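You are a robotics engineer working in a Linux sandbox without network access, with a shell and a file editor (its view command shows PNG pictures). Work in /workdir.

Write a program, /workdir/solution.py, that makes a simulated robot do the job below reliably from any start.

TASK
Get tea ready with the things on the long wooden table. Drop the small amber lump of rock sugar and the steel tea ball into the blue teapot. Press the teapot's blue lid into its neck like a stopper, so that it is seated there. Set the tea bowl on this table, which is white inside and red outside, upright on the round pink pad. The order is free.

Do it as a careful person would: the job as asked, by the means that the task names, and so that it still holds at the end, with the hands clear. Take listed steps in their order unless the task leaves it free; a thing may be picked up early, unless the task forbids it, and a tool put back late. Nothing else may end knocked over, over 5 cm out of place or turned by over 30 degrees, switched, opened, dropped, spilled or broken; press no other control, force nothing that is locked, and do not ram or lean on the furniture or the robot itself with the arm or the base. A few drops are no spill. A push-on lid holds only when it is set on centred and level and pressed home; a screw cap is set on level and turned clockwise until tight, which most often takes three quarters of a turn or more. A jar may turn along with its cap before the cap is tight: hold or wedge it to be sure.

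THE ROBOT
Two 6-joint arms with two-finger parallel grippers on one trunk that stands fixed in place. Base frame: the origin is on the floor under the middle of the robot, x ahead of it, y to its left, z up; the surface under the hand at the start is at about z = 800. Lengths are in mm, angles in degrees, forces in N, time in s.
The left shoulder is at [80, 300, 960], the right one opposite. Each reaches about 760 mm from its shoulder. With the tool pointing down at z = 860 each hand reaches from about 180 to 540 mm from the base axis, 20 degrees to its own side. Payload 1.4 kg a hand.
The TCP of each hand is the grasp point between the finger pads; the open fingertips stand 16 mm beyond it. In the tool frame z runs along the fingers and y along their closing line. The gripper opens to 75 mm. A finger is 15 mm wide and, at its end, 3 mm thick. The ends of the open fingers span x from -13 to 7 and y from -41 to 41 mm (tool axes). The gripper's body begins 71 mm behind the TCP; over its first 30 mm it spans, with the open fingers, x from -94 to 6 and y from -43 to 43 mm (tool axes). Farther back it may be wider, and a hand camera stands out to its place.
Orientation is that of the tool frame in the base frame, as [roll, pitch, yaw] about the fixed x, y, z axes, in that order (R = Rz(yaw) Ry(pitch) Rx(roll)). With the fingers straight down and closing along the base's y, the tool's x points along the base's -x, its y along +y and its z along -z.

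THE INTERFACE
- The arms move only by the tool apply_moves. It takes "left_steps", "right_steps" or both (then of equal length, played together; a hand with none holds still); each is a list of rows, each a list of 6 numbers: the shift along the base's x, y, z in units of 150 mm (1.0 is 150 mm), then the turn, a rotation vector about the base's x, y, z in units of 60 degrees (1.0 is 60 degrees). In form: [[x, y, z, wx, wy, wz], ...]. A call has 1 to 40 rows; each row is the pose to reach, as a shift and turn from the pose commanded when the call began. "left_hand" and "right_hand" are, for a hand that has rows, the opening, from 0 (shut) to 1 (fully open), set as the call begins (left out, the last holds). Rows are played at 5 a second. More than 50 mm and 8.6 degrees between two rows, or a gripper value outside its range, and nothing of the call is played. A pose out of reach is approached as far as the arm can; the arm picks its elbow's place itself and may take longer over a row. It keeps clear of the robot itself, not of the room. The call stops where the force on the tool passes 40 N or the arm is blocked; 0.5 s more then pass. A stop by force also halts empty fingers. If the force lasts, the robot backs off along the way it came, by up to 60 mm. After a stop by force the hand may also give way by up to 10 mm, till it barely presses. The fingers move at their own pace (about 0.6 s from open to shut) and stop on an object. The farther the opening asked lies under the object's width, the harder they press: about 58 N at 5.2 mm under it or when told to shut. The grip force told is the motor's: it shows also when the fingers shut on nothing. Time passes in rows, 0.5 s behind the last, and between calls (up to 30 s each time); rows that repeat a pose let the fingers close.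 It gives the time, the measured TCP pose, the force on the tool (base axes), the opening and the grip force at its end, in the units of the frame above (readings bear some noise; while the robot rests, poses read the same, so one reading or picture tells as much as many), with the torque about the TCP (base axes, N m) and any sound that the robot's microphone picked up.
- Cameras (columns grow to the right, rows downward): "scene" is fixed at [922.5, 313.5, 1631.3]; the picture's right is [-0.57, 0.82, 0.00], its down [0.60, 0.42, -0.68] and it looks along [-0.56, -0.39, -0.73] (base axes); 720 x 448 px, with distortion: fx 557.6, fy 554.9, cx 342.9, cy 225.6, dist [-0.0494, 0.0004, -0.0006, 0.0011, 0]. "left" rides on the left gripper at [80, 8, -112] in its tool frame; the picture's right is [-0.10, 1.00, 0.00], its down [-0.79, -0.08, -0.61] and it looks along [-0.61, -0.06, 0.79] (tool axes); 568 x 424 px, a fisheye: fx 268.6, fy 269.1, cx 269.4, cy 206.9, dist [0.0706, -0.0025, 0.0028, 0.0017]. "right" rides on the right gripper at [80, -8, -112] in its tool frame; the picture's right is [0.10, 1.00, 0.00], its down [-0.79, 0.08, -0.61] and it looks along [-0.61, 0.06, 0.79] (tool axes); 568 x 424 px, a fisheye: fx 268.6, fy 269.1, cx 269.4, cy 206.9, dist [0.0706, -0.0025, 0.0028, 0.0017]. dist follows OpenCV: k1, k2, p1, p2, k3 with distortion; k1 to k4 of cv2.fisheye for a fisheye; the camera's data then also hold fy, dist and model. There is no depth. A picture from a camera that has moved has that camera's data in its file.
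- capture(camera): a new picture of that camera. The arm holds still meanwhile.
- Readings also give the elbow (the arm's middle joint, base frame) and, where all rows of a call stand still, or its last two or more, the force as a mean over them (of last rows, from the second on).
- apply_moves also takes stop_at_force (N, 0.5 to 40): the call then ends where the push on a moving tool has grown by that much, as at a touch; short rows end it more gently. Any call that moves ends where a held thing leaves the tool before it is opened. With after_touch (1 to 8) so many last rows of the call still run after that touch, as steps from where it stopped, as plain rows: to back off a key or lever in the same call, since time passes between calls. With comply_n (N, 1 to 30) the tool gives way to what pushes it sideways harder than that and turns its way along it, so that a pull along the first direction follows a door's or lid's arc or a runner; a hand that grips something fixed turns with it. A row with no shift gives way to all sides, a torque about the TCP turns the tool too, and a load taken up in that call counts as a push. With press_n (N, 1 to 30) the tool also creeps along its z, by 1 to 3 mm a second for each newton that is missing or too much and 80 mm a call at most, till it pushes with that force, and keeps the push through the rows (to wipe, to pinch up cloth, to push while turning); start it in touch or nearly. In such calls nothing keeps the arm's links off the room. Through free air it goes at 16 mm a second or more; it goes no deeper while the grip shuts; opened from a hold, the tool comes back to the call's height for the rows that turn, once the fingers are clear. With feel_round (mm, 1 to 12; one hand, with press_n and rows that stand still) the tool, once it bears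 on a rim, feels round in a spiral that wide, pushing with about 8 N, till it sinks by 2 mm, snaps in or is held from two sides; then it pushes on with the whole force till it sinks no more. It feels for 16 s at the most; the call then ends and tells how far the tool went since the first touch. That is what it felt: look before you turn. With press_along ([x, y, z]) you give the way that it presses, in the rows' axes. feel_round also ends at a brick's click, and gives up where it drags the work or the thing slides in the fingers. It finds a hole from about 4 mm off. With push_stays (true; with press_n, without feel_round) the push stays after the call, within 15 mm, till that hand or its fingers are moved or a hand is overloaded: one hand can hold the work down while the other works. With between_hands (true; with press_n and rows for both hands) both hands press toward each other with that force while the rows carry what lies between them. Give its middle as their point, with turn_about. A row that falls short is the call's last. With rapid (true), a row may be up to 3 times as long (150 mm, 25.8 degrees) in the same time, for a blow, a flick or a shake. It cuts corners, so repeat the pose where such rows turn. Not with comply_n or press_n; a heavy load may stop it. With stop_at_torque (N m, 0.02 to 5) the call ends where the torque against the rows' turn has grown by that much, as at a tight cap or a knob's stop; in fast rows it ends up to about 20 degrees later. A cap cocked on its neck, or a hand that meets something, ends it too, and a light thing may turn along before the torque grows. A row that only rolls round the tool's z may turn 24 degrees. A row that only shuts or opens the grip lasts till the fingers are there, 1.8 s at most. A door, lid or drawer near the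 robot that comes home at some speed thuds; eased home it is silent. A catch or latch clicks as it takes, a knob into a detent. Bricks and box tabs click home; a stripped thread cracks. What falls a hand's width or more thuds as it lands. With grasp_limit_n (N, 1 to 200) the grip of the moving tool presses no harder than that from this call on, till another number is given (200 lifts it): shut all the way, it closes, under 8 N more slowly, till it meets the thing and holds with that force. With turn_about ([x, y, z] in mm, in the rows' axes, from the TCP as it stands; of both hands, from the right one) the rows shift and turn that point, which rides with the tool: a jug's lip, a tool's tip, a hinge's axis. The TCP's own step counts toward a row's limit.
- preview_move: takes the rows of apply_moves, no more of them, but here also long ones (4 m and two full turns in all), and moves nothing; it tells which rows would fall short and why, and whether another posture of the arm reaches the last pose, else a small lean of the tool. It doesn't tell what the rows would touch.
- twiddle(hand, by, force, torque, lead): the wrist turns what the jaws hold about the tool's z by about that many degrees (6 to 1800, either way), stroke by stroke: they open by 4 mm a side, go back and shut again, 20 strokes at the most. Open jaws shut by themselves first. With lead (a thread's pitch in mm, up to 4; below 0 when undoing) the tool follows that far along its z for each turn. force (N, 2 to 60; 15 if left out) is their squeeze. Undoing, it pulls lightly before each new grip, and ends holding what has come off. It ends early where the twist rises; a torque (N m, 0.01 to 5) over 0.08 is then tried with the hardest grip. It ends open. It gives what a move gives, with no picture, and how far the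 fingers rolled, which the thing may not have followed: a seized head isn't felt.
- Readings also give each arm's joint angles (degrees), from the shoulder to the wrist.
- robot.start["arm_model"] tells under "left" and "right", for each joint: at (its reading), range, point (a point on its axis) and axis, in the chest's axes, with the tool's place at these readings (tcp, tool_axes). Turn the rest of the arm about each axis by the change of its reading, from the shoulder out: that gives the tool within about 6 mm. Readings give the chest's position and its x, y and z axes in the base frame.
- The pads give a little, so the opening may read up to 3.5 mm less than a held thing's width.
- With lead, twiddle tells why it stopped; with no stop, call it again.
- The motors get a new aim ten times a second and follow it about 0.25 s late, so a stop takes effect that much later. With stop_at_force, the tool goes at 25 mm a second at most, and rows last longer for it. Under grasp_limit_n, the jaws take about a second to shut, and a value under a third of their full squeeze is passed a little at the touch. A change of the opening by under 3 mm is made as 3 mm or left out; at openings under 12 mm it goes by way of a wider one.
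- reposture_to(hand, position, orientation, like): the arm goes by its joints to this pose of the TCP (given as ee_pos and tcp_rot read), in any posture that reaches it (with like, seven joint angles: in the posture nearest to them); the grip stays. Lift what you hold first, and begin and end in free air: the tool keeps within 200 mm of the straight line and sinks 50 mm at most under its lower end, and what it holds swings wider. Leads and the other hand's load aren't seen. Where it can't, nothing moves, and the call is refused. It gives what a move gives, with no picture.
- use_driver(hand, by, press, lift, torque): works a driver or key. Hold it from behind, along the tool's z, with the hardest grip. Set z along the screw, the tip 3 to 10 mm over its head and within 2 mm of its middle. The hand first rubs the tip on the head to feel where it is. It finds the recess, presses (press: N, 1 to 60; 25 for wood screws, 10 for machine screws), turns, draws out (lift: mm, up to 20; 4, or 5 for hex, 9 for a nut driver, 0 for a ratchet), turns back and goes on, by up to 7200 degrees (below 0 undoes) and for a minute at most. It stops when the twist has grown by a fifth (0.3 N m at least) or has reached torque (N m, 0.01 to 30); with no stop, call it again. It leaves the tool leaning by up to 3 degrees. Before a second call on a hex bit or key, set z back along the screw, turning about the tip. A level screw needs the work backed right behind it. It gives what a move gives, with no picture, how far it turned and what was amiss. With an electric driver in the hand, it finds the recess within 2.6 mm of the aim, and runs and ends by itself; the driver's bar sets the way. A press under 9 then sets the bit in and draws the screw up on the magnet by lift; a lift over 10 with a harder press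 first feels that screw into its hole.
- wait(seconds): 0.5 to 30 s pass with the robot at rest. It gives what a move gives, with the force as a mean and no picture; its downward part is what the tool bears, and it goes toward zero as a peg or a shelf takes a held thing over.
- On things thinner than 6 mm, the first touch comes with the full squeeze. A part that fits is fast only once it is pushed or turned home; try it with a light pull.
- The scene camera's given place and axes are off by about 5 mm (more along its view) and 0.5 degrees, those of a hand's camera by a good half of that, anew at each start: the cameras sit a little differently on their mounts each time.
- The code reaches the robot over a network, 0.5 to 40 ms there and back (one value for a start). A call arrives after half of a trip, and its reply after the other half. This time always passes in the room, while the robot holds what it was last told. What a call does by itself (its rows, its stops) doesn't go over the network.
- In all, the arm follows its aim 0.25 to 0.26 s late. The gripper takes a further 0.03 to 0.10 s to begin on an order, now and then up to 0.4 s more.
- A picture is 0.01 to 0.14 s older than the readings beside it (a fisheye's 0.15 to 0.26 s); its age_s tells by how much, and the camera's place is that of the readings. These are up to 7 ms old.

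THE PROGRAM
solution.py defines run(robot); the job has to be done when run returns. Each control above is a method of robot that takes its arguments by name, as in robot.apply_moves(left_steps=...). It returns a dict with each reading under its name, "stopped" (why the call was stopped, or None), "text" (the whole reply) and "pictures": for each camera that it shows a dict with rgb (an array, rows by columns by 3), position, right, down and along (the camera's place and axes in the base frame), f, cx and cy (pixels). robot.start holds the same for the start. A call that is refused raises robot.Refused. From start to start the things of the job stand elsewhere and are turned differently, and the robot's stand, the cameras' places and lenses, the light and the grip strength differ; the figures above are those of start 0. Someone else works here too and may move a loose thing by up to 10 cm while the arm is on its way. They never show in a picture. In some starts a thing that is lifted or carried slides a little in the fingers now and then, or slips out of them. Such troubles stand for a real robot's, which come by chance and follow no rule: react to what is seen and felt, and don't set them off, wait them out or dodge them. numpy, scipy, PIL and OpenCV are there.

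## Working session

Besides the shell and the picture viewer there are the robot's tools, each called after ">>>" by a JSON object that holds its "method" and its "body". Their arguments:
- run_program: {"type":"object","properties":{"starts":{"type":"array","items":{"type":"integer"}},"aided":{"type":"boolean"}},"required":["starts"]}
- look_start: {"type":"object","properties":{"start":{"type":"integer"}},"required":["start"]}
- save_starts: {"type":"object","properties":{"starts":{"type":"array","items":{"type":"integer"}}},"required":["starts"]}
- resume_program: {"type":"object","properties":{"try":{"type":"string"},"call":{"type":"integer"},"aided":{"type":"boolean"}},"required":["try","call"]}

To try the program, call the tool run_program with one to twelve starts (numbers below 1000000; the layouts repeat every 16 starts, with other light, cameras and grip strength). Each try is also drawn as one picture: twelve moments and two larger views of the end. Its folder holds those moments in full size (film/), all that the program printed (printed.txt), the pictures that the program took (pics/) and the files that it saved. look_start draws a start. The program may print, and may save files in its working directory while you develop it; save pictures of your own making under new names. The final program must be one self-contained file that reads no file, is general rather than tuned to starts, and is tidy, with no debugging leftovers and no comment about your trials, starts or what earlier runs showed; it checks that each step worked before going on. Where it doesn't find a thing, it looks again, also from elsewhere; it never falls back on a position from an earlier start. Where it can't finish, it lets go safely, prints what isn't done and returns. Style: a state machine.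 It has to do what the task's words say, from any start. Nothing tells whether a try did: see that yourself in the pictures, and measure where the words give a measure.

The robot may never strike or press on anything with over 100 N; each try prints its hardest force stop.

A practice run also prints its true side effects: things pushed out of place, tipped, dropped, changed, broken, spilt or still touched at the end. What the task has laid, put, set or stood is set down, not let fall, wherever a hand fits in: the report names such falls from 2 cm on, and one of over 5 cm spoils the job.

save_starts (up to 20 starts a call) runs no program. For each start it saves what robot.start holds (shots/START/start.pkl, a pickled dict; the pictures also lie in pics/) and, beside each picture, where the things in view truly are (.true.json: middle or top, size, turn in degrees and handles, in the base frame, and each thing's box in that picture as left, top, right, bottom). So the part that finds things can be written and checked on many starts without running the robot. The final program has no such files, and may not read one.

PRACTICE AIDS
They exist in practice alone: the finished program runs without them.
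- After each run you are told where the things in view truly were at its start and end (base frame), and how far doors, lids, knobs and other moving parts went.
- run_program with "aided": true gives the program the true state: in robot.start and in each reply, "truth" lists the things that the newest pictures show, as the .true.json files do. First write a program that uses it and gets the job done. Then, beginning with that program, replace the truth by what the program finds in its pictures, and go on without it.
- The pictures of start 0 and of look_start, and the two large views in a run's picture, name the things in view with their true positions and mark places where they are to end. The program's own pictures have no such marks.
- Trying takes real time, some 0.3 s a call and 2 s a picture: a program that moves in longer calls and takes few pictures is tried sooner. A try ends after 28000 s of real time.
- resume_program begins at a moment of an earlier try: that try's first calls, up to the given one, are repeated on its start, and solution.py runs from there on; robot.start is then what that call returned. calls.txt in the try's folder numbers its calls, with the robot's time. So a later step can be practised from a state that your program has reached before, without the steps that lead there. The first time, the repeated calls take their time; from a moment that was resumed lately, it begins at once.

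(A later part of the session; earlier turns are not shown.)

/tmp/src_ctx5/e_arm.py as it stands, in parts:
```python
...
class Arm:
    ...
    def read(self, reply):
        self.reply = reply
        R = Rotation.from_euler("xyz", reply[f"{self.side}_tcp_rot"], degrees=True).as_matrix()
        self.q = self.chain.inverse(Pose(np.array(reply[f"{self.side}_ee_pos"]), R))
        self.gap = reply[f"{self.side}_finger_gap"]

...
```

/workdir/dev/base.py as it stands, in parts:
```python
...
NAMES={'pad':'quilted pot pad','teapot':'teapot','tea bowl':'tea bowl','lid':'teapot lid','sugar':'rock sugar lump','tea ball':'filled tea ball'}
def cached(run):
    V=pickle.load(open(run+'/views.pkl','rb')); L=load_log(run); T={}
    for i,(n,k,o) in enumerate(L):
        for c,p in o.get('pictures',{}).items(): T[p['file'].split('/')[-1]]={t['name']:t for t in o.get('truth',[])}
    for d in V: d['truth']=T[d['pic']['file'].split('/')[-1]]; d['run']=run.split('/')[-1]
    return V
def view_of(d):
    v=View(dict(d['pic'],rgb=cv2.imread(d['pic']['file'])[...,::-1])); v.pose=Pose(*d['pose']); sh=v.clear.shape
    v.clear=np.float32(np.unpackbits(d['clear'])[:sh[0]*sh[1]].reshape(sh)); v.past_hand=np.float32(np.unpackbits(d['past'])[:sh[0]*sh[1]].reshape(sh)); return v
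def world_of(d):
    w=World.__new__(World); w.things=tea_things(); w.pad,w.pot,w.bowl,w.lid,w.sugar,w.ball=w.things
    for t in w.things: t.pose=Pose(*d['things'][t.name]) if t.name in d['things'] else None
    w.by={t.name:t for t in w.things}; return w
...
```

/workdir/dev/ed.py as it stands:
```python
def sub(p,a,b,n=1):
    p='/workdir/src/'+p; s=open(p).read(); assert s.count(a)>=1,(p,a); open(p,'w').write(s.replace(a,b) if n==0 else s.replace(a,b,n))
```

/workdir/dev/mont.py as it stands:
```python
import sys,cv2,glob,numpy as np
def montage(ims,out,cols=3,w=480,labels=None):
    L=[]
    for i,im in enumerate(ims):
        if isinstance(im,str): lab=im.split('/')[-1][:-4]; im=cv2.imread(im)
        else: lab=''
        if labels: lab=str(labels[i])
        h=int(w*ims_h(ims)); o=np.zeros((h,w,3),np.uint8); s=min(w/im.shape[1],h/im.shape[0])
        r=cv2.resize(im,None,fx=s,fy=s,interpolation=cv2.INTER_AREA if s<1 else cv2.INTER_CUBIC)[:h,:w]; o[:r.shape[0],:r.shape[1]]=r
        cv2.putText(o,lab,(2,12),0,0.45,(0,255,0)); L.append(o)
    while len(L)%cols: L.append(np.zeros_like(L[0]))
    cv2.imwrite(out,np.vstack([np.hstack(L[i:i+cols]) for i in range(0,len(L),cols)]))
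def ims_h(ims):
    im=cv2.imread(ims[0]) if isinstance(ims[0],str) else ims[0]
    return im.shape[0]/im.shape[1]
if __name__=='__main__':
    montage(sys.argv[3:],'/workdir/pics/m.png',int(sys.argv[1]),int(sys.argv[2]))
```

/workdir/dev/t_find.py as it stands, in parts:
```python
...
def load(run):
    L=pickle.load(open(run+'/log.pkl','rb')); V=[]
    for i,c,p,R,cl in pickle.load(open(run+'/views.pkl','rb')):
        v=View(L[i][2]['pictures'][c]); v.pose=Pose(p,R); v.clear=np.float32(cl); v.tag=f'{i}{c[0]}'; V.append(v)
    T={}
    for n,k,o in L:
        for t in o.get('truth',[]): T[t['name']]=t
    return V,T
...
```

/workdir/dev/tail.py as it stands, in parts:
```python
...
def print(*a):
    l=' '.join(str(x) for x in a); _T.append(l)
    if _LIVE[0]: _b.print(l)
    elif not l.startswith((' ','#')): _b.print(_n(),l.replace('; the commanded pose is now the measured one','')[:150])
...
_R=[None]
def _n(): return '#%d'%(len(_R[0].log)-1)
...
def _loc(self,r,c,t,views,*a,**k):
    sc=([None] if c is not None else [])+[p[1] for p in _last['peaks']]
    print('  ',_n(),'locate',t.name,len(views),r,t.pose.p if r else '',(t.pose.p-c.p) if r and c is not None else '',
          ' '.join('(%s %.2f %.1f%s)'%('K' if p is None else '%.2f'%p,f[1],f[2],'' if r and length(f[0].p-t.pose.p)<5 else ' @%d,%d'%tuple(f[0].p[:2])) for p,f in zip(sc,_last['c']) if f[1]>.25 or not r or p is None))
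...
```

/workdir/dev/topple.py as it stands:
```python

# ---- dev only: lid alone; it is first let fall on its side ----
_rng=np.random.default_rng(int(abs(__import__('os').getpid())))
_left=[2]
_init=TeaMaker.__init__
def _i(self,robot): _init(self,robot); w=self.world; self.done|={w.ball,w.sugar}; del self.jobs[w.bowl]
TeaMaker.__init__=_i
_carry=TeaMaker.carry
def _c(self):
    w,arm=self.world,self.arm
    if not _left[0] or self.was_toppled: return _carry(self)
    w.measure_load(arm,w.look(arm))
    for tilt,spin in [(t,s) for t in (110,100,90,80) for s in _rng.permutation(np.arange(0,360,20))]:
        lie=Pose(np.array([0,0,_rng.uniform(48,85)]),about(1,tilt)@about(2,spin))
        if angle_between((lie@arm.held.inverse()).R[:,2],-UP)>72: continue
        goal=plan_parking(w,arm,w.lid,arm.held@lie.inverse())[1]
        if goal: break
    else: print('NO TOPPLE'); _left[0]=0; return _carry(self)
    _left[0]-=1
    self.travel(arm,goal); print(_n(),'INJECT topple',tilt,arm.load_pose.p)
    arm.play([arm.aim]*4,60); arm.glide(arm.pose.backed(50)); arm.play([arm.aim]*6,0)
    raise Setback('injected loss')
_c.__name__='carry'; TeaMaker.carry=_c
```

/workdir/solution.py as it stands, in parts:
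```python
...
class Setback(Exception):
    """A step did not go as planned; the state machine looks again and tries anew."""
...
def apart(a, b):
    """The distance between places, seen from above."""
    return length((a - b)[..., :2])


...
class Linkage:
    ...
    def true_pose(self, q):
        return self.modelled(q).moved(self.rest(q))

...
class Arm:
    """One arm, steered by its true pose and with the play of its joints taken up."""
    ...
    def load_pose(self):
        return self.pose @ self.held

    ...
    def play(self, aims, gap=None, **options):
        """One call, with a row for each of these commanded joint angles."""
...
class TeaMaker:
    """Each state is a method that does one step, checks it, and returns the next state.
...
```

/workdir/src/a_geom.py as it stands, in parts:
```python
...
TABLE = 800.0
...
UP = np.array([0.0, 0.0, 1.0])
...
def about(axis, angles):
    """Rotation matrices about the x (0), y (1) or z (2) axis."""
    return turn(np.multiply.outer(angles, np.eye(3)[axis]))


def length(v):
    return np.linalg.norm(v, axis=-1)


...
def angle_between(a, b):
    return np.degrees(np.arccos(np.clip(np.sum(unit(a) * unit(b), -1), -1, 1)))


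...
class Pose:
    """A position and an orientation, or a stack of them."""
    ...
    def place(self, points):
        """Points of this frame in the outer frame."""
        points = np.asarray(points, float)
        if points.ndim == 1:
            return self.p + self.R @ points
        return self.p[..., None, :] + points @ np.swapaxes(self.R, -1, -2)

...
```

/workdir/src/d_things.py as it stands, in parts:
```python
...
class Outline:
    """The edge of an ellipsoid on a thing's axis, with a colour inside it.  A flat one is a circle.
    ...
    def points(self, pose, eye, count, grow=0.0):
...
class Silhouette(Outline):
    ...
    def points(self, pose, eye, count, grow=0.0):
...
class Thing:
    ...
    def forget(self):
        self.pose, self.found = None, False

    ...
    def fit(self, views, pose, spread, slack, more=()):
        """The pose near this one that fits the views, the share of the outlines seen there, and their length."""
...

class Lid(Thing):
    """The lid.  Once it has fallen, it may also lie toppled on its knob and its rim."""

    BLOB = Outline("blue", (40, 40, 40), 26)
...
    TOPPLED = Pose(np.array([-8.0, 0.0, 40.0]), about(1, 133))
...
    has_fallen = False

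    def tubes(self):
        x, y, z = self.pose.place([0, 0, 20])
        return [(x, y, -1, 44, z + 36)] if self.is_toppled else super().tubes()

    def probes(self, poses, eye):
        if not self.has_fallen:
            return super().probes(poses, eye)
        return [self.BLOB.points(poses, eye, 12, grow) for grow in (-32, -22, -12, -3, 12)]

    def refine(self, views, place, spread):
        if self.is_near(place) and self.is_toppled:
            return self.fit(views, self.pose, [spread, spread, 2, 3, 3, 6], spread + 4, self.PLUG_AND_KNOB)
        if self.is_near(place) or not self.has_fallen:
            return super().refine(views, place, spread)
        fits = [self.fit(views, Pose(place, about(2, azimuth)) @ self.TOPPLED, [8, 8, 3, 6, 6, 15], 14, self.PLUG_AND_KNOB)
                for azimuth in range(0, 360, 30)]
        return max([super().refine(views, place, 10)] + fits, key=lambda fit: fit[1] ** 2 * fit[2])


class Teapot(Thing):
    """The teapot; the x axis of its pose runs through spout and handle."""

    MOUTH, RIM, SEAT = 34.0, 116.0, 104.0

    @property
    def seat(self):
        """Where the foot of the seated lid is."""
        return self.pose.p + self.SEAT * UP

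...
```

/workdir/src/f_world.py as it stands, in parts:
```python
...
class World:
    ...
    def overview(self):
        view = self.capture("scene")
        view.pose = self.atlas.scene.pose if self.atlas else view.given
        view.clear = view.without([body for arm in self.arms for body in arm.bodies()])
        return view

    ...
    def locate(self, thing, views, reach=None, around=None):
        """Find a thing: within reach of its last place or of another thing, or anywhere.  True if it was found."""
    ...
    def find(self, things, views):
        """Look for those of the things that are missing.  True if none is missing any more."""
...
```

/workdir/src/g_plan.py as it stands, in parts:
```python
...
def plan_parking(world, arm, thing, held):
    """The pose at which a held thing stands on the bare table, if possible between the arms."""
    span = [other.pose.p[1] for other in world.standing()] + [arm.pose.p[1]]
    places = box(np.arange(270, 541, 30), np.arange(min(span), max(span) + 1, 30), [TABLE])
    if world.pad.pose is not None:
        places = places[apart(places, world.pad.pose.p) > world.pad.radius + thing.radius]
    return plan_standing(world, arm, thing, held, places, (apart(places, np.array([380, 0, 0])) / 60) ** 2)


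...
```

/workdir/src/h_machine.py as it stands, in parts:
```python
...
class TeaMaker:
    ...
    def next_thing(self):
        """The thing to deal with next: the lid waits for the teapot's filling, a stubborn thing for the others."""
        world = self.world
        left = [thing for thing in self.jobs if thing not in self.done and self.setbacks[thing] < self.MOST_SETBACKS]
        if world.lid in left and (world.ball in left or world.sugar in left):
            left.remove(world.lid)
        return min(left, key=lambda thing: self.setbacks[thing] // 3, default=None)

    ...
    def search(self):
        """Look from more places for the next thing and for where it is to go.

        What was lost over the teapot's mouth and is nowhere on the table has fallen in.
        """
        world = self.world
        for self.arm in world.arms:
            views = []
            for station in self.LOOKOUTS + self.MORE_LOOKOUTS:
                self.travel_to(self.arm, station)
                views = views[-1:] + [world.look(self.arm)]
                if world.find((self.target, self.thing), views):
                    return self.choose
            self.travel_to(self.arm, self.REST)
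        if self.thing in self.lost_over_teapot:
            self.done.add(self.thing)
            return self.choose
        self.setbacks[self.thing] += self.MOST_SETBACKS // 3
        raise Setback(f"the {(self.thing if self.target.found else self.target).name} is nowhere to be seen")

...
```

>>> {"method": "run_program", "body": {"starts": [0,1,2,5,7,12], "aided": true}}

```text
start 0: the program ran to its end; ended at 249 s after 138 calls; force stops 0; side effects: brew pot lid on the floor; brew pot lid was dropped, not set down; picture: runs/033_start0/film.png
truly, at the start (base frame, mm): rock sugar lump middle [497.0, 245.0, 808.0], turned -77.0 degrees; teapot middle [492.0, 55.0, 858.0], turned -89.0 degrees; filled tea ball middle [381.0, 189.0, 832.0], turned 103.0 degrees; teapot lid middle [406.0, -188.0, 827.0], turned 71.0 degrees; tea bowl middle [327.0, 73.0, 827.0], turned 141.0 degrees; quilted pot pad middle [740.0, -115.0, 807.0]
truly, at the end (base frame, mm): rock sugar lump middle [497.0, 245.0, 808.0], turned -77.0 degrees; teapot middle [492.0, 55.0, 858.0], turned -89.0 degrees; filled tea ball middle [381.0, 189.0, 832.0], turned 103.0 degrees; teapot lid middle [142.0, -455.0, 22.0], turned 58.0 degrees; tea bowl middle [327.0, 73.0, 827.0], turned 141.0 degrees; quilted pot pad middle [740.0, -115.0, 807.0]
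#37 Setback: injected loss
#71 Setback: the lid is nowhere to be seen
#104 Setback: the lid is nowhere to be seen
#135 Setback: the right arm has stopped: out of reach
#138 Not done: the lid is not known to be seated in the teapot's neck.
#138 END calls 139 cpu 48 MB 327

start 1: the program ran to its end; ended at 247 s after 82 calls; force stops 0; side effects: brew pot lid was not pressed home; picture: runs/033_start1/film.png
truly, at the start (base frame, mm): rock sugar lump middle [526.0, 119.0, 808.0], turned -22.0 degrees; teapot middle [470.0, -130.0, 858.0], turned 90.0 degrees; filled tea ball middle [427.0, 188.0, 832.0], turned 170.0 degrees; teapot lid middle [489.0, -327.0, 827.0], turned 50.0 degrees; tea bowl middle [337.0, -71.0, 827.0], turned -90.0 degrees; quilted pot pad middle [740.0, -115.0, 807.0]
truly, at the end (base frame, mm): rock sugar lump middle [526.0, 119.0, 808.0], turned -22.0 degrees; teapot middle [470.0, -130.0, 858.0], turned 90.0 degrees; filled tea ball middle [427.0, 188.0, 832.0], turned 170.0 degrees; teapot lid middle [571.0, -16.0, 832.0], turned 162.0 degrees; tea bowl middle [337.0, -71.0, 827.0], turned -90.0 degrees; quilted pot pad middle [740.0, -115.0, 807.0]
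#32 Setback: injected loss
#39 Setback: something has moved
#44 Setback: something has moved
#49 Setback: something has moved
#54 Setback: something has moved
#59 Setback: something has moved
#64 Setback: something has moved
#69 Setback: something has moved
#74 Setback: something has moved
#79 Setback: something has moved
#82 Not done: the lid is not known to be seated in the teapot's neck.
#82 END calls 83 cpu 55 MB 262

start 2: the program ran to its end; ended at 241 s after 134 calls; force stops 0; side effects: brew pot lid on the floor; brew pot lid was dropped, not set down; picture: runs/033_start2/film.png
truly, at the start (base frame, mm): rock sugar lump middle [438.0, 73.0, 808.0], turned 68.0 degrees; teapot middle [466.0, -118.0, 858.0], turned -96.0 degrees; filled tea ball middle [292.0, 78.0, 832.0], turned 172.0 degrees; teapot lid middle [571.0, -446.0, 827.0], turned -96.0 degrees; tea bowl middle [318.0, -95.0, 827.0], turned 86.0 degrees; quilted pot pad middle [740.0, -215.0, 807.0]
truly, at the end (base frame, mm): rock sugar lump middle [438.0, 73.0, 808.0], turned 68.0 degrees; teapot middle [466.0, -118.0, 858.0], turned -96.0 degrees; filled tea ball middle [292.0, 78.0, 832.0], turned 172.0 degrees; teapot lid middle [444.0, -1001.0, 22.0], turned -33.0 degrees; tea bowl middle [318.0, -95.0, 827.0], turned 86.0 degrees; quilted pot pad middle [740.0, -215.0, 807.0]
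#31 Setback: injected loss
#65 Setback: the lid is nowhere to be seen
#98 Setback: the lid is nowhere to be seen
#131 Setback: the lid is nowhere to be seen
#134 Not done: the lid is not known to be seated in the teapot's neck.
#134 END calls 135 cpu 53 MB 346

start 5: the program ran to its end; ended at 193 s after 91 calls; force stops 0; side effects: none; picture: runs/033_start5/film.png
truly, at the start (base frame, mm): rock sugar lump middle [477.0, 270.0, 808.0], turned -93.0 degrees; teapot middle [420.0, 29.0, 858.0], turned 90.0 degrees; filled tea ball middle [399.0, 262.0, 832.0], turned 36.0 degrees; teapot lid middle [445.0, -259.0, 827.0], turned 44.0 degrees; tea bowl middle [269.0, -73.0, 827.0], turned 171.0 degrees; quilted pot pad middle [690.0, -65.0, 807.0]
truly, at the end (base frame, mm): rock sugar lump middle [477.0, 270.0, 808.0], turned -93.0 degrees; teapot middle [415.0, 110.0, 858.0], turned 91.0 degrees; filled tea ball middle [399.0, 262.0, 832.0], turned 36.0 degrees; teapot lid middle [417.0, 106.0, 931.0], turned 150.0 degrees; tea bowl middle [269.0, -73.0, 827.0], turned 171.0 degrees; quilted pot pad middle [690.0, -65.0, 807.0]
#28 Setback: injected loss
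#49 Setback: injected loss
#56 Setback: the lid has moved
#91 END calls 92 cpu 45 MB 339

start 7: the program ran to its end; ended at 207 s after 99 calls; force stops 0; side effects: none; picture: runs/033_start7/film.png
truly, at the start (base frame, mm): rock sugar lump middle [382.0, 350.0, 808.0], turned 149.0 degrees; teapot middle [420.0, 193.0, 858.0], turned 90.0 degrees; filled tea ball middle [367.0, 425.0, 832.0], turned -147.0 degrees; teapot lid middle [437.0, -163.0, 827.0], turned 58.0 degrees; tea bowl middle [276.0, 150.0, 827.0], turned 2.0 degrees; quilted pot pad middle [690.0, 35.0, 807.0]
truly, at the end (base frame, mm): rock sugar lump middle [382.0, 350.0, 808.0], turned 149.0 degrees; teapot middle [420.0, 193.0, 858.0], turned 90.0 degrees; filled tea ball middle [367.0, 425.0, 832.0], turned -147.0 degrees; teapot lid middle [420.0, 189.0, 931.0], turned 16.0 degrees; tea bowl middle [276.0, 150.0, 827.0], turned 2.0 degrees; quilted pot pad middle [690.0, 35.0, 807.0]
#30 Setback: injected loss
#53 Setback: injected loss
#61 Setback: the lid has moved
#99 END calls 100 cpu 47 MB 353

start 12: the program ran to its end; ended at 240 s after 132 calls; force stops 0; side effects: brew pot lid broken; brew pot lid was dropped, not set down; picture: runs/033_start12/film.png
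truly, at the start (base frame, mm): rock sugar lump middle [529.0, 464.0, 808.0], turned 42.0 degrees; teapot middle [520.0, 187.0, 858.0], turned 90.0 degrees; filled tea ball middle [496.0, 347.0, 832.0], turned -109.0 degrees; teapot lid middle [415.0, 12.0, 827.0], turned 178.0 degrees; tea bowl middle [390.0, 183.0, 827.0], turned 90.0 degrees; quilted pot pad middle [790.0, 235.0, 807.0]
truly, at the end (base frame, mm): rock sugar lump middle [529.0, 464.0, 808.0], turned 42.0 degrees; teapot middle [520.0, 187.0, 858.0], turned 90.0 degrees; filled tea ball middle [496.0, 347.0, 832.0], turned -109.0 degrees; teapot lid middle [-3250.0, 180565.0, -60000.0], turned 2.0 degrees; tea bowl middle [390.0, 183.0, 827.0], turned 90.0 degrees; quilted pot pad middle [790.0, 235.0, 807.0]
#29 Setback: injected loss
#63 Setback: the lid is nowhere to be seen
#96 Setback: the lid is nowhere to be seen
#129 Setback: the lid is nowhere to be seen
#132 Not done: the lid is not known to be seated in the teapot's neck.
#132 END calls 133 cpu 48 MB 346
```

```bash
cd /workdir; for s in 5 7; do echo == $s; sed -n '/INJECT/,$p' runs/033_start$s/trace.txt | cut -c1-170 | head -64; done
```

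```text
== 5
#25 INJECT topple 80 [ 358.1 -168.4  858. ]
Setback: injected loss
#28 STATE recover lid
   #29 grip right 30 -> 30.0 0.0 [ 356.9 -262.9  894.6] lean 62
#30 STATE choose lid
   #32 covered False
   #32 locate lid 1 True [ 361.  -126.1  800. ]  (0.77 0.94 0.5) (0.74 0.87 0.5)
#32 STATE fetch lid
   #34 look 380 [-0.4 -3.  -0.9  0.  -0.1 -0.2]
   #34 locate lid 1 True [ 359.7 -125.5  801.7] [-1.3  0.7  1.7] (K 0.70 1.0) (0.82 0.63 1.0) (0.63 0.68 1.0)
   #36 locate lid 1 True [ 331.3 -147.3  844. ] [-28.4 -21.8  42.3] (K 0.60 1.0 @358,-125) (0.82 0.47 1.0 @358,-125) (0.64 0.57 1.0 @358,-126)
   #37 locate lid 2 True [ 358.9 -125.7  800.2] [-0.8 -0.3 -1.5] (K 0.66 1.5) (0.84 0.59 1.5) (0.69 0.66 1.5) (0.61 0.66 1.5)
   #41 locate lid 1 True [ 358.2 -126.   800.8] [-0.7 -0.3  0.6] (K 0.56 0.9) (0.79 0.67 0.9) (0.68 0.56 0.9)
   #42 grip right 0 -> 20.3 53.2 [ 356.4 -127.8  845.3] lean 22
   #44 load None [-1.3  0.3 -0.6 -0.5 -3.3  0.3] at [ 358.9 -125.   833.9] tilt 3.3 fits 0.72 0.72 0.76 0.31 0.26
#46 INJECT topple 80 [ 480.9 -126.8  867.9]
Setback: injected loss
#49 STATE recover lid
   #50 grip right 30 -> 30.0 0.0 [ 472.8 -211.4  904.2] lean 62
#51 STATE choose lid
   #53 covered False
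   #53 locate lid 1 True [497.1 -65.1 837.5]  (0.81 0.73 1.0 @470,-77) (0.75 0.78 1.0 @470,-77) (0.65 0.83 1.0 @470,-77) (0.58 0.83 1.0 @471,-77)
#53 STATE fetch lid
   #55 locate lid 1 True [470.9 -77.4 800.2] [-26.1 -12.3 -37.2] (K 0.83 0.9) (0.80 0.89 0.9)
   #56 locate lid 2 True [470.8 -77.4 800.7] [-26.3 -12.3 -36.8] (K 0.85 1.9) (0.86 0.83 1.9) (0.67 0.84 1.9) (0.60 0.86 1.9)
Setback: the lid has moved
#56 STATE recover lid
#57 STATE choose lid
   #59 locate teapot 1 True [406.4 107.6 800.1] [-7.5 80.8 -0.6] (K 0.14 2.6 @415,29) (0.46 0.79 2.6)
#59 STATE fetch lid
   #61 look 369 [-3.7 -2.8 -7.3  0.9 -0.1 -0.2]
   #61 locate lid 1 True [470.9 -78.1 800.5] [ 0.2 -0.7 -0.2] (K 0.55 1.0) (0.82 0.50 1.0) (0.64 0.50 1.0)
   #63 locate lid 1 True [471.3 -78.5 801. ] [ 0.3 -0.4  0.5] (K 0.37 1.0) (0.80 0.43 1.0)
   #65 locate lid 1 True [471.8 -79.4 800.3] [ 0.5 -0.9 -0.7] (K 0.51 0.9) (0.78 0.55 0.9)
   #66 grip left 0 -> 20.3 53.0 [470.2 -77.8 847. ] lean 28
#67 STATE carry lid
   #68 load None [-1.1  1.4  1.1 -0.1 -2.8  0.1] at [475.3 -80.8 834.3] tilt 3.1 fits 0.67 0.48 0.62 0.18 0.26
#68 STATE seat lid
   #70 locate teapot 1 True [409.6 105.1 800.4] [ 3.2 -2.5  0.3] (K 0.54 1.2) (0.56 0.39 0.5 @454,79)
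   #70 load None [ 1.   0.1 -2.1  0.3  1.  -0.1] at [402.  106.9 938.8] tilt 1.7 fits 0.69 0.73 0.69 0.35 0.30
   #72 locate teapot 1 True [409.4 105.2 800.5] [-0.2  0.1  0.1] (K 0.61 1.1) (0.63 0.31 0.5 @456,78) (0.54 0.59 1.1)
   #72 load None [-1.7  0.   2.4  0.3 -2.  -0.2] at [409.  104.2 927.3] tilt 2.0 fits 0.69 0.65 0.71 0.33 0.28
   #78 locate teapot 1 True [409.4 105.2 800.6] [0.1 0.  0.1] (K 0.54 0.9) (0.56 0.41 0.5 @455,73) (0.54 0.30 1.1 @407,109)
   #78 load None [ 1.4  0.  -1.8 -0.2  1.6 -0.2] at [407.3 108.8 921.3] tilt 1.5 fits 0.52 0.77 0.61 0.25 0.26
   #81 locate teapot 1 True [409.3 105.3 800.6] [-0.1  0.   0. ] (K 0.39 0.9) (0.50 0.48 0.9)
   #81 load None [ 0.9 -0.1 -1.8 -0.5  1.1  0. ] at [409.2 106.1 908.5] tilt 0.4 fits 0.62 0.65 0.27 0.23 0.26
#81 STATE press lid
   #83 exert [  3.9  -1.7 -38. ] felt [-0.8  0.1 33.3] moved [-0.4  0.5 -1.1 -0.  -0.2  0. ]
   #85 exert [  3.9  -1.7 -38. ] felt [-2.1  1.6 32.3] moved [ 0.4  0.6 -0.1 -0.1 -0.2  0.1]
   #86 load None [-0.4 -0.5 -0.3  0.3 -0.6 -0.2] at [409.  106.  907.8] tilt 0.8 fits 0.41 0.50 0.27 0.38 0.23
   #87 grip left 48 -> 48.3 0.0 [408.3 106.7 951.6] lean 27
   #89 covered True
#89 STATE choose lid
END calls 92 cpu 45 MB 339
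== 7
#27 INJECT topple 90 [451.3 -71.9 884.2]
Setback: injected loss
#30 STATE recover lid
   #31 grip left 30 -> 29.9 0.0 [480.4  11.7 909.2] lean 65
#32 STATE choose lid
   #34 covered False
   #34 locate lid 1 True [ 424.9 -102.4  800. ]  (0.83 0.87 1.0) (0.70 0.88 1.0) (0.68 0.92 1.0)
#34 STATE fetch lid
   #36 locate lid 1 True [ 426.1 -101.3  801.5] [1.1 1.1 1.5] (K 0.70 1.0) (0.83 0.67 1.0) (0.83 0.67 1.0) (0.80 0.73 1.0)
   #38 locate lid 1 True [ 426.  -100.9  801.5] [-0.1  0.4  0.1] (K 0.70 1.0) (0.82 0.60 1.0) (0.67 0.80 1.0)
   #43 look 262 [-1.  -0.2 -4.1  0.6  0.4 -0.2]
   #43 locate lid 1 True [ 426.4 -101.5  800.2] [ 0.5 -0.6 -1.3] (K 0.56 0.8) (0.81 0.64 0.8) (0.71 0.44 0.8)
   #46 grip left 0 -> 20.2 56.9 [423.6 -99.2 848.5] lean 22
   #48 look 304 [ 0.1 -0.   3.1 -0.5 -0.4  0.2]
   #48 load None [ 2.3 -0.5  4.3  0.4 -1.8 -0.2] at [ 425.6 -100.7  832.1] tilt 2.1 fits 0.73 0.69 0.71 0.26 0.20
#50 INJECT topple 80 [481.   20.5 865.3]
Setback: injected loss
#53 STATE recover lid
   #54 grip left 30 -> 29.9 0.0 [402.6 -26.3 902.5] lean 60
#55 STATE choose lid
   #58 covered False
   #58 locate lid 1 True [524.7  53.3 840. ]  (0.83 0.48 1.0 @508,47) (0.83 0.55 1.0 @509,47)
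#58 STATE fetch lid
   #60 locate lid 1 True [490.8  62.7 840.4] [-33.8   9.4   0.4] (K 0.50 1.0 @510,48) (0.83 0.43 1.0 @510,48)
   #61 locate lid 2 True [510.3  48.2 800.2] [-14.4  -5.  -39.8] (K 0.53 2.0) (0.90 0.51 2.0) (0.77 0.40 2.0)
Setback: the lid has moved
#61 STATE recover lid
#62 STATE choose lid
#64 STATE fetch lid
   #66 locate lid 1 True [494.5  45.5 820.9] [-15.8  -2.7  20.7] (K 0.25 1.0 @508,49) (0.83 0.32 1.0 @508,49) (0.71 0.48 1.0 @526,50)
   #67 locate lid 2 True [508.8  47.8 800. ] [-1.5 -0.5 -0.2] (K 0.42 2.0) (0.89 0.40 2.0) (0.82 0.39 2.0 @513,49) (0.73 0.42 2.0) (0.70 0.41 2.0 @512,49)
   #69 locate lid 1 False   (K 0.27 1.0 @508,49) (0.81 0.27 1.0 @508,49) (0.79 0.18 1.0 @514,51) (0.67 0.02 0.8 @471,55) (0.59 0.25 1.0 @511,49)
   #70 locate lid 2 True [508.8  48.4 799.9] [ 0.   0.6 -0.1] (K 0.33 2.0) (0.87 0.41 2.0) (0.74 0.36 2.0) (0.73 0.34 2.0 @514,49) (0.64 0.38 2.0)
   #73 locate lid 1 True [508.6  49.9 799.5] [-0.2  1.6 -0.4] (K 0.33 0.9) (0.77 0.30 0.9) (0.60 0.29 0.9)
   #78 grip left 0 -> 20.0 57.0 [505.9  48.1 848.3] lean 22
#79 STATE carry lid
   #80 load None [ 6.9 -1.1 -1.   0.9 -2.7 -0.6] at [495.1  51.4 823.1] tilt 1.1 fits 0.85 0.92 0.20 0.91 0.07
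#80 STATE seat lid
   #82 locate teapot 1 True [425.4 186.2 800.9] [ 2.4 -4.8 -0.1] (K 0.70 0.9) (0.54 0.69 0.4 @463,172)
   #82 load None [-0.1  0.   0.  -0.2  0.  -0. ] at [419.7 191.9 940.8] tilt 0.6 fits 0.72 0.81 0.69 0.22 0.18
   #85 locate teapot 1 True [425.4 186.2 801.1] [ 0.1 -0.   0.2] (K 0.63 0.9) (0.56 0.67 0.9) (0.46 0.52 0.5 @462,172)
   #85 load None [ 0.2 -0.  -0.3 -0.1  0.2 -0.1] at [423.7 188.4 929.5] tilt 0.1 fits 0.68 0.85 0.71 0.15 0.20
   #87 locate teapot 1 True [425.5 186.  800.9] [ 0.1 -0.1 -0.3] (K 0.56 0.9) (0.61 0.58 0.9)
   #87 load None [ 0.3  0.  -0.6 -0.   0.5 -0.1] at [422.6 186.8 919.2] tilt 1.1 fits 0.60 0.64 0.34 0.28 0.20
   #89 locate teapot 1 True [425.5 186.  800.9] [-0.  0.  0.] (K 0.51 0.9) (0.57 0.49 0.9)
   #89 load None [-2.5 -0.2  1.3 -0.3  1.5 -0.1] at [427.6 185.2 906.4] tilt 1.1 fits 0.73 0.73 0.69 0.30 0.53
#89 STATE press lid
   #91 exert [  3.3  -0.8 -38. ] felt [-2.1  0.7 35.8] moved [ 0.1 -0.3  0.2 -0.1 -0.7  0.1]
   #93 exert [  3.3  -0.8 -38. ] felt [-6.4  1.6 31.7] moved [-0.   0.2 -0.2 -0.1 -0.2 -0. ]
   #94 load None [ 0.2 -0.1  0.4  0.3  0.3 -0.1] at [428.5 184.8 905.8] tilt 0.5 fits 0.60 0.45 0.54 0.33 0.08
   #95 grip left 48 -> 48.1 0.0 [431.5 184.2 954.1] lean 22
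   #97 covered True
#97 STATE choose lid
END calls 100 cpu 47 MB 353
```

```bash
cd /workdir && sed -n '/INJECT/,$p' runs/033_start1/trace.txt | cut -c1-190 | head -30; for s in 0 2 12; do echo == $s; grep -A3 INJECT runs/033_start$s/trace.txt | cut -c1-150; done; grep -B3 -A3 "out of reach" runs/033_start0/trace.txt | cut -c1-260
```

```text
#29 INJECT topple 80 [539.5   6.4 870.6]
Setback: injected loss
#32 STATE recover lid
   #33 grip right 30 -> 30.0 0.1 [456.5  33.4 903.2] lean 71
#34 STATE choose lid
   #37 covered False
   #37 locate lid 1 True [583.5 -37.4 837.5]  (0.83 0.53 1.0 @565,-7) (0.83 0.50 1.0 @573,-14) (0.69 0.30 0.8 @542,-57)
#37 STATE fetch lid
#37 STATE make_room lid
   #39 locate teapot 1 True [ 470.3 -133.1  800.4] [-0.3  0.5 -0. ] (K 0.63 2.3)
   #39 locate lid 1 True [552.3 -34.2 837.5] [-31.2   3.2   0. ] (K 0.24 0.3 @539,-42) (0.63 0.58 0.4 @575,-14)
Setback: something has moved
#39 STATE recover lid
#40 STATE choose lid
   #42 locate lid 1 True [585.4 -31.1 836.5] [33.1  3.1 -1.1] (K 0.50 1.0 @565,-7) (0.83 0.62 1.0 @565,-8) (0.83 0.42 1.0 @584,-28)
#42 STATE fetch lid
#42 STATE make_room lid
   #44 locate teapot 1 True [ 470.2 -133.   800.6] [-0.1  0.1  0.3] (K 0.60 2.3)
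   #44 locate lid 1 True [530.9 -35.5 840.8] [-54.5  -4.4   4.4] (K 0.46 0.4 @575,-13)
Setback: something has moved
#44 STATE recover lid
#45 STATE choose lid
   #47 locate lid 1 True [581.9 -33.2 837. ] [51.   2.3 -3.8] (K 0.52 1.0 @565,-7) (0.83 0.47 1.0 @573,-13) (0.83 0.40 1.0 @584,-27)
#47 STATE fetch lid
#47 STATE make_room lid
   #49 locate teapot 1 True [ 469.9 -133.   800.6] [-0.3  0.  -0. ] (K 0.64 2.3)
   #49 locate lid 1 True [576.2 -12.4 799.9] [ -5.7  20.7 -37.1] (K 0.74 0.5)
Setback: something has moved
#49 STATE recover lid
#50 STATE choose lid
== 0
#34 INJECT topple 90 [267.7 202.3 885. ]
  #35 !! None ['heard: thud']
Setback: injected loss
#37 STATE recover lid
== 2
#28 INJECT topple 80 [ 268.1 -204.9  881.5]
  #29 !! None ['heard: thud, thud']
Setback: injected loss
#31 STATE recover lid
== 12
#26 INJECT topple 90 [269.6  75.3 877.4]
  #27 !! None ['heard: crash']
Setback: injected loss
#29 STATE recover lid
   #132 locate lid 2 False   
   #134 covered False
   #134 locate lid 2 False   
  #135 !! None ['right hand out of reach, approached as far as the arm can: row 9 (row 9: joint 4 at its end (1 is at the shoulder); short by 21.0 mm and 3.0 degrees)']
Setback: the right arm has stopped: out of reach
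#135 STATE recover lid
#136 STATE choose lid
Not done: the lid is not known to be seated in the teapot's neck.
```

```bash
cd /workdir && cat > /tmp/e4.py <<'E'
exec(open('/workdir/dev/ed.py').read())
s=open('/workdir/src/d_things.py').read()
a,b=s.index('class Lid(Thing):'),s.index('class Teapot(Thing):')
s=s[:a]+'''class Lid(Thing):
    """The lid.  Once it has fallen, it may also lean on something or lie toppled on its knob and its rim."""

    BLOB = Outline("blue", (40, 40, 40), 26)
    PLUG_AND_KNOB = (Outline("white", (31, 31, 0.1), 0, slope=-89), Outline("blue", (10, 10, 10), 44))
    TOPPLED = Pose(np.array([-8.0, 0.0, 40.0]), about(1, 133))
    PROPPED = Pose(np.array([9.0, 0.0, 24.0]), about(1, 45))
    has_fallen = False

    def tubes(self):
        x, y, z = self.pose.place([0, 0, 20])
        return [(x, y, -1, 44, z + 36)] if self.is_toppled else super().tubes()

    def probes(self, poses, eye):
        if self.has_fallen if self.pose is None else self.is_toppled:
            return [self.BLOB.points(poses, eye, 12, grow) for grow in (-32, -22, -12, -3, 12)]
        return super().probes(poses, eye)

    def refine(self, views, place, spread):
        if self.pose is None and self.has_fallen:
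            return self.fit_stance(views, place)
        if self.pose is None or angle_between(self.pose.R[:, 2], UP) < 7:
            return super().refine(views, place, spread)
        return self.fit(views, Pose(np.r_[place[:2], self.pose.p[2]], self.pose.R), [spread, spread, 1, 0, 0, 0],
                        spread + 4, self.PLUG_AND_KNOB * int(self.is_toppled))

    def fit_stance(self, views, place):
        """Like refine, for any way in which it may lie.  One view alone does not tell which it is."""
        toppled = [self.fit(views, Pose(place, about(2, azimuth)) @ self.TOPPLED, [8, 8, 3, 6, 6, 15], 14,
                            self.PLUG_AND_KNOB) for azimuth in range(0, 360, 30)]
        guesses = (max(toppled, key=lambda fit: fit[1] ** 2 * fit[2])[0], super().refine(views, place, 10)[0])
        pose, share, extent = max((self.fit(views, guess, [3, 3, 3, 5, 5, 5], 8) for guess in guesses),
                                  key=lambda fit: fit[1])
        return pose, share * (extent > 1.4), extent


'''+s[b:]
open('/workdir/src/d_things.py','w').write(s)
sub('g_plan.py','np.arange(270, 541, 30)','np.arange(300, 541, 30)')
sub('h_machine.py','''        world = self.world
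        for self.arm in world.arms:
            views = []
''','''        world = self.world
        scene = world.overview()
        for self.arm in world.arms:
            views = []
''')
sub('h_machine.py','if world.find((self.target, self.thing), views):','if world.find((self.target, self.thing), [scene] + views):')
E
python3 /tmp/e4.py; (time python3 dev/cache.py runs/033_start1 runs/033_start5 runs/033_start7) 2>&1 | tail -8
```

```text
/workdir/runs/033_start1 31
/workdir/runs/033_start5 33
DIVERGED at 31 capture apply_moves
/workdir/runs/033_start7 12

real	1m57.463s
user	2m4.924s
sys	0m0.615s
```

```bash
cd /workdir && cat > dev/t_top.py <<'E'
# stance of a fallen lid from scene + hand view: t_top.py run:first_call:last_call ...
exec(open('/workdir/dev/base.py').read())
def az(p): return np.degrees(np.arctan2(p.R[1,2],p.R[0,2]))
for a in sys.argv[1:]:
  r,c0,c1=a.split(':')
  for run in sorted(glob.glob('/workdir/runs/'+r)):
    out=[]; D=[d for d in cached(run) if int(c0)<=d['call']<=int(c1)]; S=[d for d in D if d['side']=='scene']
    for d in [d for d in D if d['side']!='scene'][:7]:
      s=min(S,key=lambda s:abs(s['call']-d['call'])); T=s['truth'].get('teapot lid')
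      w=world_of(d)
      if w.pot.pose is None:
          for t in (w.pad,w.pot,w.bowl):
              t.pose=Pose(np.r_[s['truth'][NAMES[t.name]]['centre'][:2],TABLE],about(2,s['truth'][NAMES[t.name]].get('yaw',0))) if NAMES[t.name] in s['truth'] else None
      w.lid.forget(); w.lid.has_fallen=True
      fits=[]; f=w.lid.fit
      w.lid.fit=lambda *a:(lambda r:(fits.append(r) if a[2]==[3,3,3,5,5,5] else 0,r)[1])(f(*a))
      if w.locate(w.lid,[view_of(s),view_of(d)]):
        i=[i for i,x in enumerate(fits) if x[0] is w.lid.pose][0]//2*2
        out.append('%d%s:%s t%.0f/%s%s (T%.2f U%.2f)'%(d['call'],d['side'][0],'%.0fmm'%length(w.lid.pose.place([0,0,27])-T['centre']) if T else '?',angle_between(w.lid.pose.R[:,2],UP),T and T.get('tilt'),' az%.0f'%az(w.lid.pose) if w.lid.is_toppled else '',fits[i][1],fits[i+1][1]))
    print(run.split('/')[-1],' | '.join(out),flush=True)
E
python3 dev/t_top.py 031_start1:233:266 031_start1:268:290 031_start5:110:140 031_start5:175:215 033_start1:37:80 033_start5:32:42 033_start5:53:66 '011_start[0-9]:0:14' '012_start2*:0:14' 2>&1 | cut -c1-420
```

```text
031_start1 235r:2mm t133/133 az134 (T0.68 U0.33) | 241r:3mm t131/133 az136 (T0.76 U0.33) | 247l:2mm t135/133 az136 (T0.77 U0.39)
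031_start1 270l:1mm t134/133 az135 (T0.82 U0.33) | 280l:1mm t132/133 az134 (T0.82 U0.11) | 282l:26mm t11/133 (T0.45 U0.48)
031_start5 112r:13mm t149/149 az155 (T0.84 U0.51) | 126r:14mm t150/149 az155 (T0.85 U0.47) | 128r:11mm t148/149 az151 (T0.87 U0.38) | 136r:14mm t148/149 az157 (T0.72 U0.46)
031_start5 177r:6mm t132/133 az23 (T0.77 U0.29) | 183r:7mm t132/133 az23 (T0.79 U0.27) | 189r:7mm t133/133 az24 (T0.79 U0.31) | 195r:7mm t132/133 az24 (T0.76 U0.27) | 201r:6mm t132/133 az24 (T0.75 U0.33) | 207r:7mm t133/133 az24 (T0.77 U0.24) | 213r:7mm t132/133 az24 (T0.77 U0.29)
033_start1 39r:13mm t7/10 (T0.31 U0.60) | 44r:2mm t8/10 (T0.30 U0.80) | 49r:28mm t172/10 az-26 (T0.81 U0.21) | 54r:2mm t8/10 (T0.45 U0.80) | 59r:2mm t8/10 (T0.20 U0.83) | 64r:27mm t173/10 az-24 (T0.79 U0.20) | 69r:2mm t8/10 (T0.26 U0.76)
033_start5 34r:11mm t2/0 (T0.40 U0.78) | 36r:12mm t2/0 (T0.30 U0.75)
033_start5 55r:9mm t1/0 (T0.52 U0.82) | 61l:10mm t2/0 (T0.40 U0.74) | 63l:28mm t177/0 az-43 (T0.72 U0.62) | 65l:9mm t1/0 (T0.41 U0.67)
Traceback (most recent call last):
  File "/workdir/dev/t_top.py", line 7, in <module>
    out=[]; D=[d for d in cached(run) if int(c0)<=d['call']<=int(c1)]; S=[d for d in D if d['side']=='scene']
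                          ~~~~~~^^^^^
  File "<string>", line 15, in cached
TypeError: tuple indices must be integers or slices, not str
```

```bash
cd /workdir && python3 - <<'E'
exec(open('/workdir/dev/ed.py').read())
sub('d_things.py','''        guesses = (max(toppled, key=lambda fit: fit[1] ** 2 * fit[2])[0], super().refine(views, place, 10)[0])
''','''        toppled = max(toppled, key=lambda fit: fit[1] ** 2 * fit[2] * (fit[0].R[2, 2] > -0.92))
        guesses = (toppled[0], super().refine(views, place, 10)[0])
''')
sub('d_things.py','''        pose, share, extent = max((self.fit(views, guess, [3, 3, 3, 5, 5, 5], 8) for guess in guesses),
                                  key=lambda fit: fit[1])
        return pose, share * (extent > 1.4), extent
''','''        pose, share, extent = max((self.fit(views, guess, [3, 3, 3, 5, 5, 5], 8) for guess in guesses),
                                  key=lambda fit: fit[1] * (fit[0].R[2, 2] > -0.92))
        return pose, share * (share > 0.55 and extent > 1.4 and pose.R[2, 2] > -0.92), extent
''')
E
python3 dev/t_top.py 031_start1:268:290 033_start1:37:80 033_start5:53:66 '017_start*:0:14' '016_start*:0:14' 2>&1 | cut -c1-420
```

```text
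031_start1 270l:1mm t134/133 az135 (T0.82 U0.33) | 280l:1mm t132/133 az134 (T0.82 U0.11)
033_start1 39r:13mm t7/10 (T0.31 U0.60) | 44r:2mm t8/10 (T0.30 U0.80) | 49r:2mm t8/10 (T0.46 U0.70) | 54r:2mm t8/10 (T0.45 U0.80) | 59r:2mm t8/10 (T0.20 U0.83) | 64r:2mm t8/10 (T0.24 U0.76) | 69r:2mm t8/10 (T0.26 U0.76)
033_start5 55r:9mm t1/0 (T0.52 U0.82) | 61l:10mm t2/0 (T0.40 U0.74) | 63l:10mm t2/0 (T0.41 U0.66) | 65l:9mm t1/0 (T0.41 U0.67)
017_start0 13l:7mm t3/0 (T0.36 U0.83) | 13l:7mm t2/0 (T0.40 U0.81) | 13r:8mm t1/0 (T0.18 U0.93) | 13r:7mm t2/0 (T0.24 U0.92) | 13r:8mm t1/0 (T0.52 U0.88)
017_start2 13l:5mm t2/0 (T0.48 U0.91) | 13r:5mm t1/0 (T0.22 U0.72) | 13r:4mm t1/0 (T0.57 U0.78)
017_start4 13l:2mm t2/0 (T0.25 U0.73) | 13r:2mm t3/0 (T0.47 U0.86) | 13r:2mm t3/0 (T0.44 U0.86)
017_start5 13l:11mm t2/0 (T0.33 U0.82) | 13r:11mm t1/0 (T0.33 U0.87) | 13r:10mm t3/0 (T0.91 U0.94) | 13r:11mm t1/0 (T0.69 U0.90)
017_start6 13l:7mm t3/0 (T0.27 U0.89) | 13l:7mm t2/0 (T0.07 U0.91) | 13r:7mm t2/0 (T0.85 U0.90) | 13r:7mm t1/0 (T0.85 U0.88)
017_start7 13l:6mm t2/0 (T0.24 U0.88) | 13l:6mm t2/0 (T0.47 U0.88) | 13r:6mm t1/0 (T0.82 U0.87) | 13r:6mm t2/0 (T0.78 U0.89) | 13r:7mm t2/0 (T0.63 U0.83)
016_start1 13r:3mm t0/0 (T0.19 U0.87) | 13r:3mm t2/0 (T0.07 U0.86) | 13r:2mm t2/0 (T0.17 U0.78)
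016_start3 13l:4mm t2/0 (T0.33 U0.87) | 13l:4mm t1/0 (T0.22 U0.86) | 13r:4mm t1/0 (T0.29 U0.88) | 13r:4mm t1/0 (T0.92 U0.88) | 13r:4mm t1/0 (T0.91 U0.91)
```

```bash
cd /workdir && python3 - <<'E'
s=open('/workdir/src/d_things.py').read()
a,b=s.index('    def fit_stance('),s.index('class Teapot(Thing):')
s=s[:a]+'''    def fit_stance(self, views, place):
        """Like refine, for any way in which it can lie.  One view alone does not tell which it is."""
        def fitted(*arguments):
            pose, share, extent = self.fit(views, *arguments)
            return pose, share * (angle_between(pose.R[:, 2], UP) < 157), extent

        toppled = max((fitted(Pose(place, about(2, azimuth)) @ self.TOPPLED, [8, 8, 3, 6, 6, 15], 14, self.UNDERSIDE)
                       for azimuth in range(0, 360, 30)), key=lambda fit: fit[1] ** 2 * fit[2])
        pose, share, extent = max((fitted(guess[0], [3, 3, 3, 5, 5, 5], 8)
                                   for guess in (toppled, super().refine(views, place, 10))), key=lambda fit: fit[1])
        return pose, share * (share > 0.55 and extent > 1.4), extent


'''+s[b:]
s=s.replace('self.UNDERSIDE','self.DETAILS').replace('PLUG_AND_KNOB','DETAILS')
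open('/workdir/src/d_things.py','w').write(s)
E
cat > dev/topple.py <<'E'

# ---- dev only: lid alone; it is lost over the teapot's shoulder until it has toppled once ----
_rng=np.random.default_rng(int(abs(__import__('os').getpid())))
_left=[4]
_init=TeaMaker.__init__
def _i(self,robot): _init(self,robot); w=self.world; self.done|={w.ball,w.sugar}; del self.jobs[w.bowl]
TeaMaker.__init__=_i
TeaMaker.MOST_SETBACKS=14
_follow=Arm.follow
def _lossy(self,path,stride,gap=None):
    M=_R[-1]
    if M.was_toppled: _left[0]=0
    if self.load and stride==28 and _left[0] and len(path)>6:
        d=np.array([apart((self.linkage.true_pose(q)@self.held).p,M.world.pot.pose.p) for q in path]); r=_rng.uniform(38,80)
        if d.min()<r:
            _left[0]-=1; n=int(np.argmax(d<r))+1
            _follow(self,path[:max(n,2)],stride,gap); print(_n(),'INJECT',self.load.name,'at',self.load_pose.p,'r %.0f'%d[n-1])
            self.play([self.aim]*3,self.gap+9); self.play([self.aim]*6,0)
            raise Setback('injected loss')
    _follow(self,path,stride,gap)
Arm.follow=_lossy
E
sed -i "s/t.pose.p if r else '',/t.pose.p if r else '','tilt %.0f'%angle_between(t.pose.R[:,2],UP) if r and t.pose.R[2,2]<.999 else '',/" dev/tail.py
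cat src/[a-z]_*.py dev/tail.py dev/topple.py > solution.py; python3 -m py_compile solution.py
```

```text
(no output)
```

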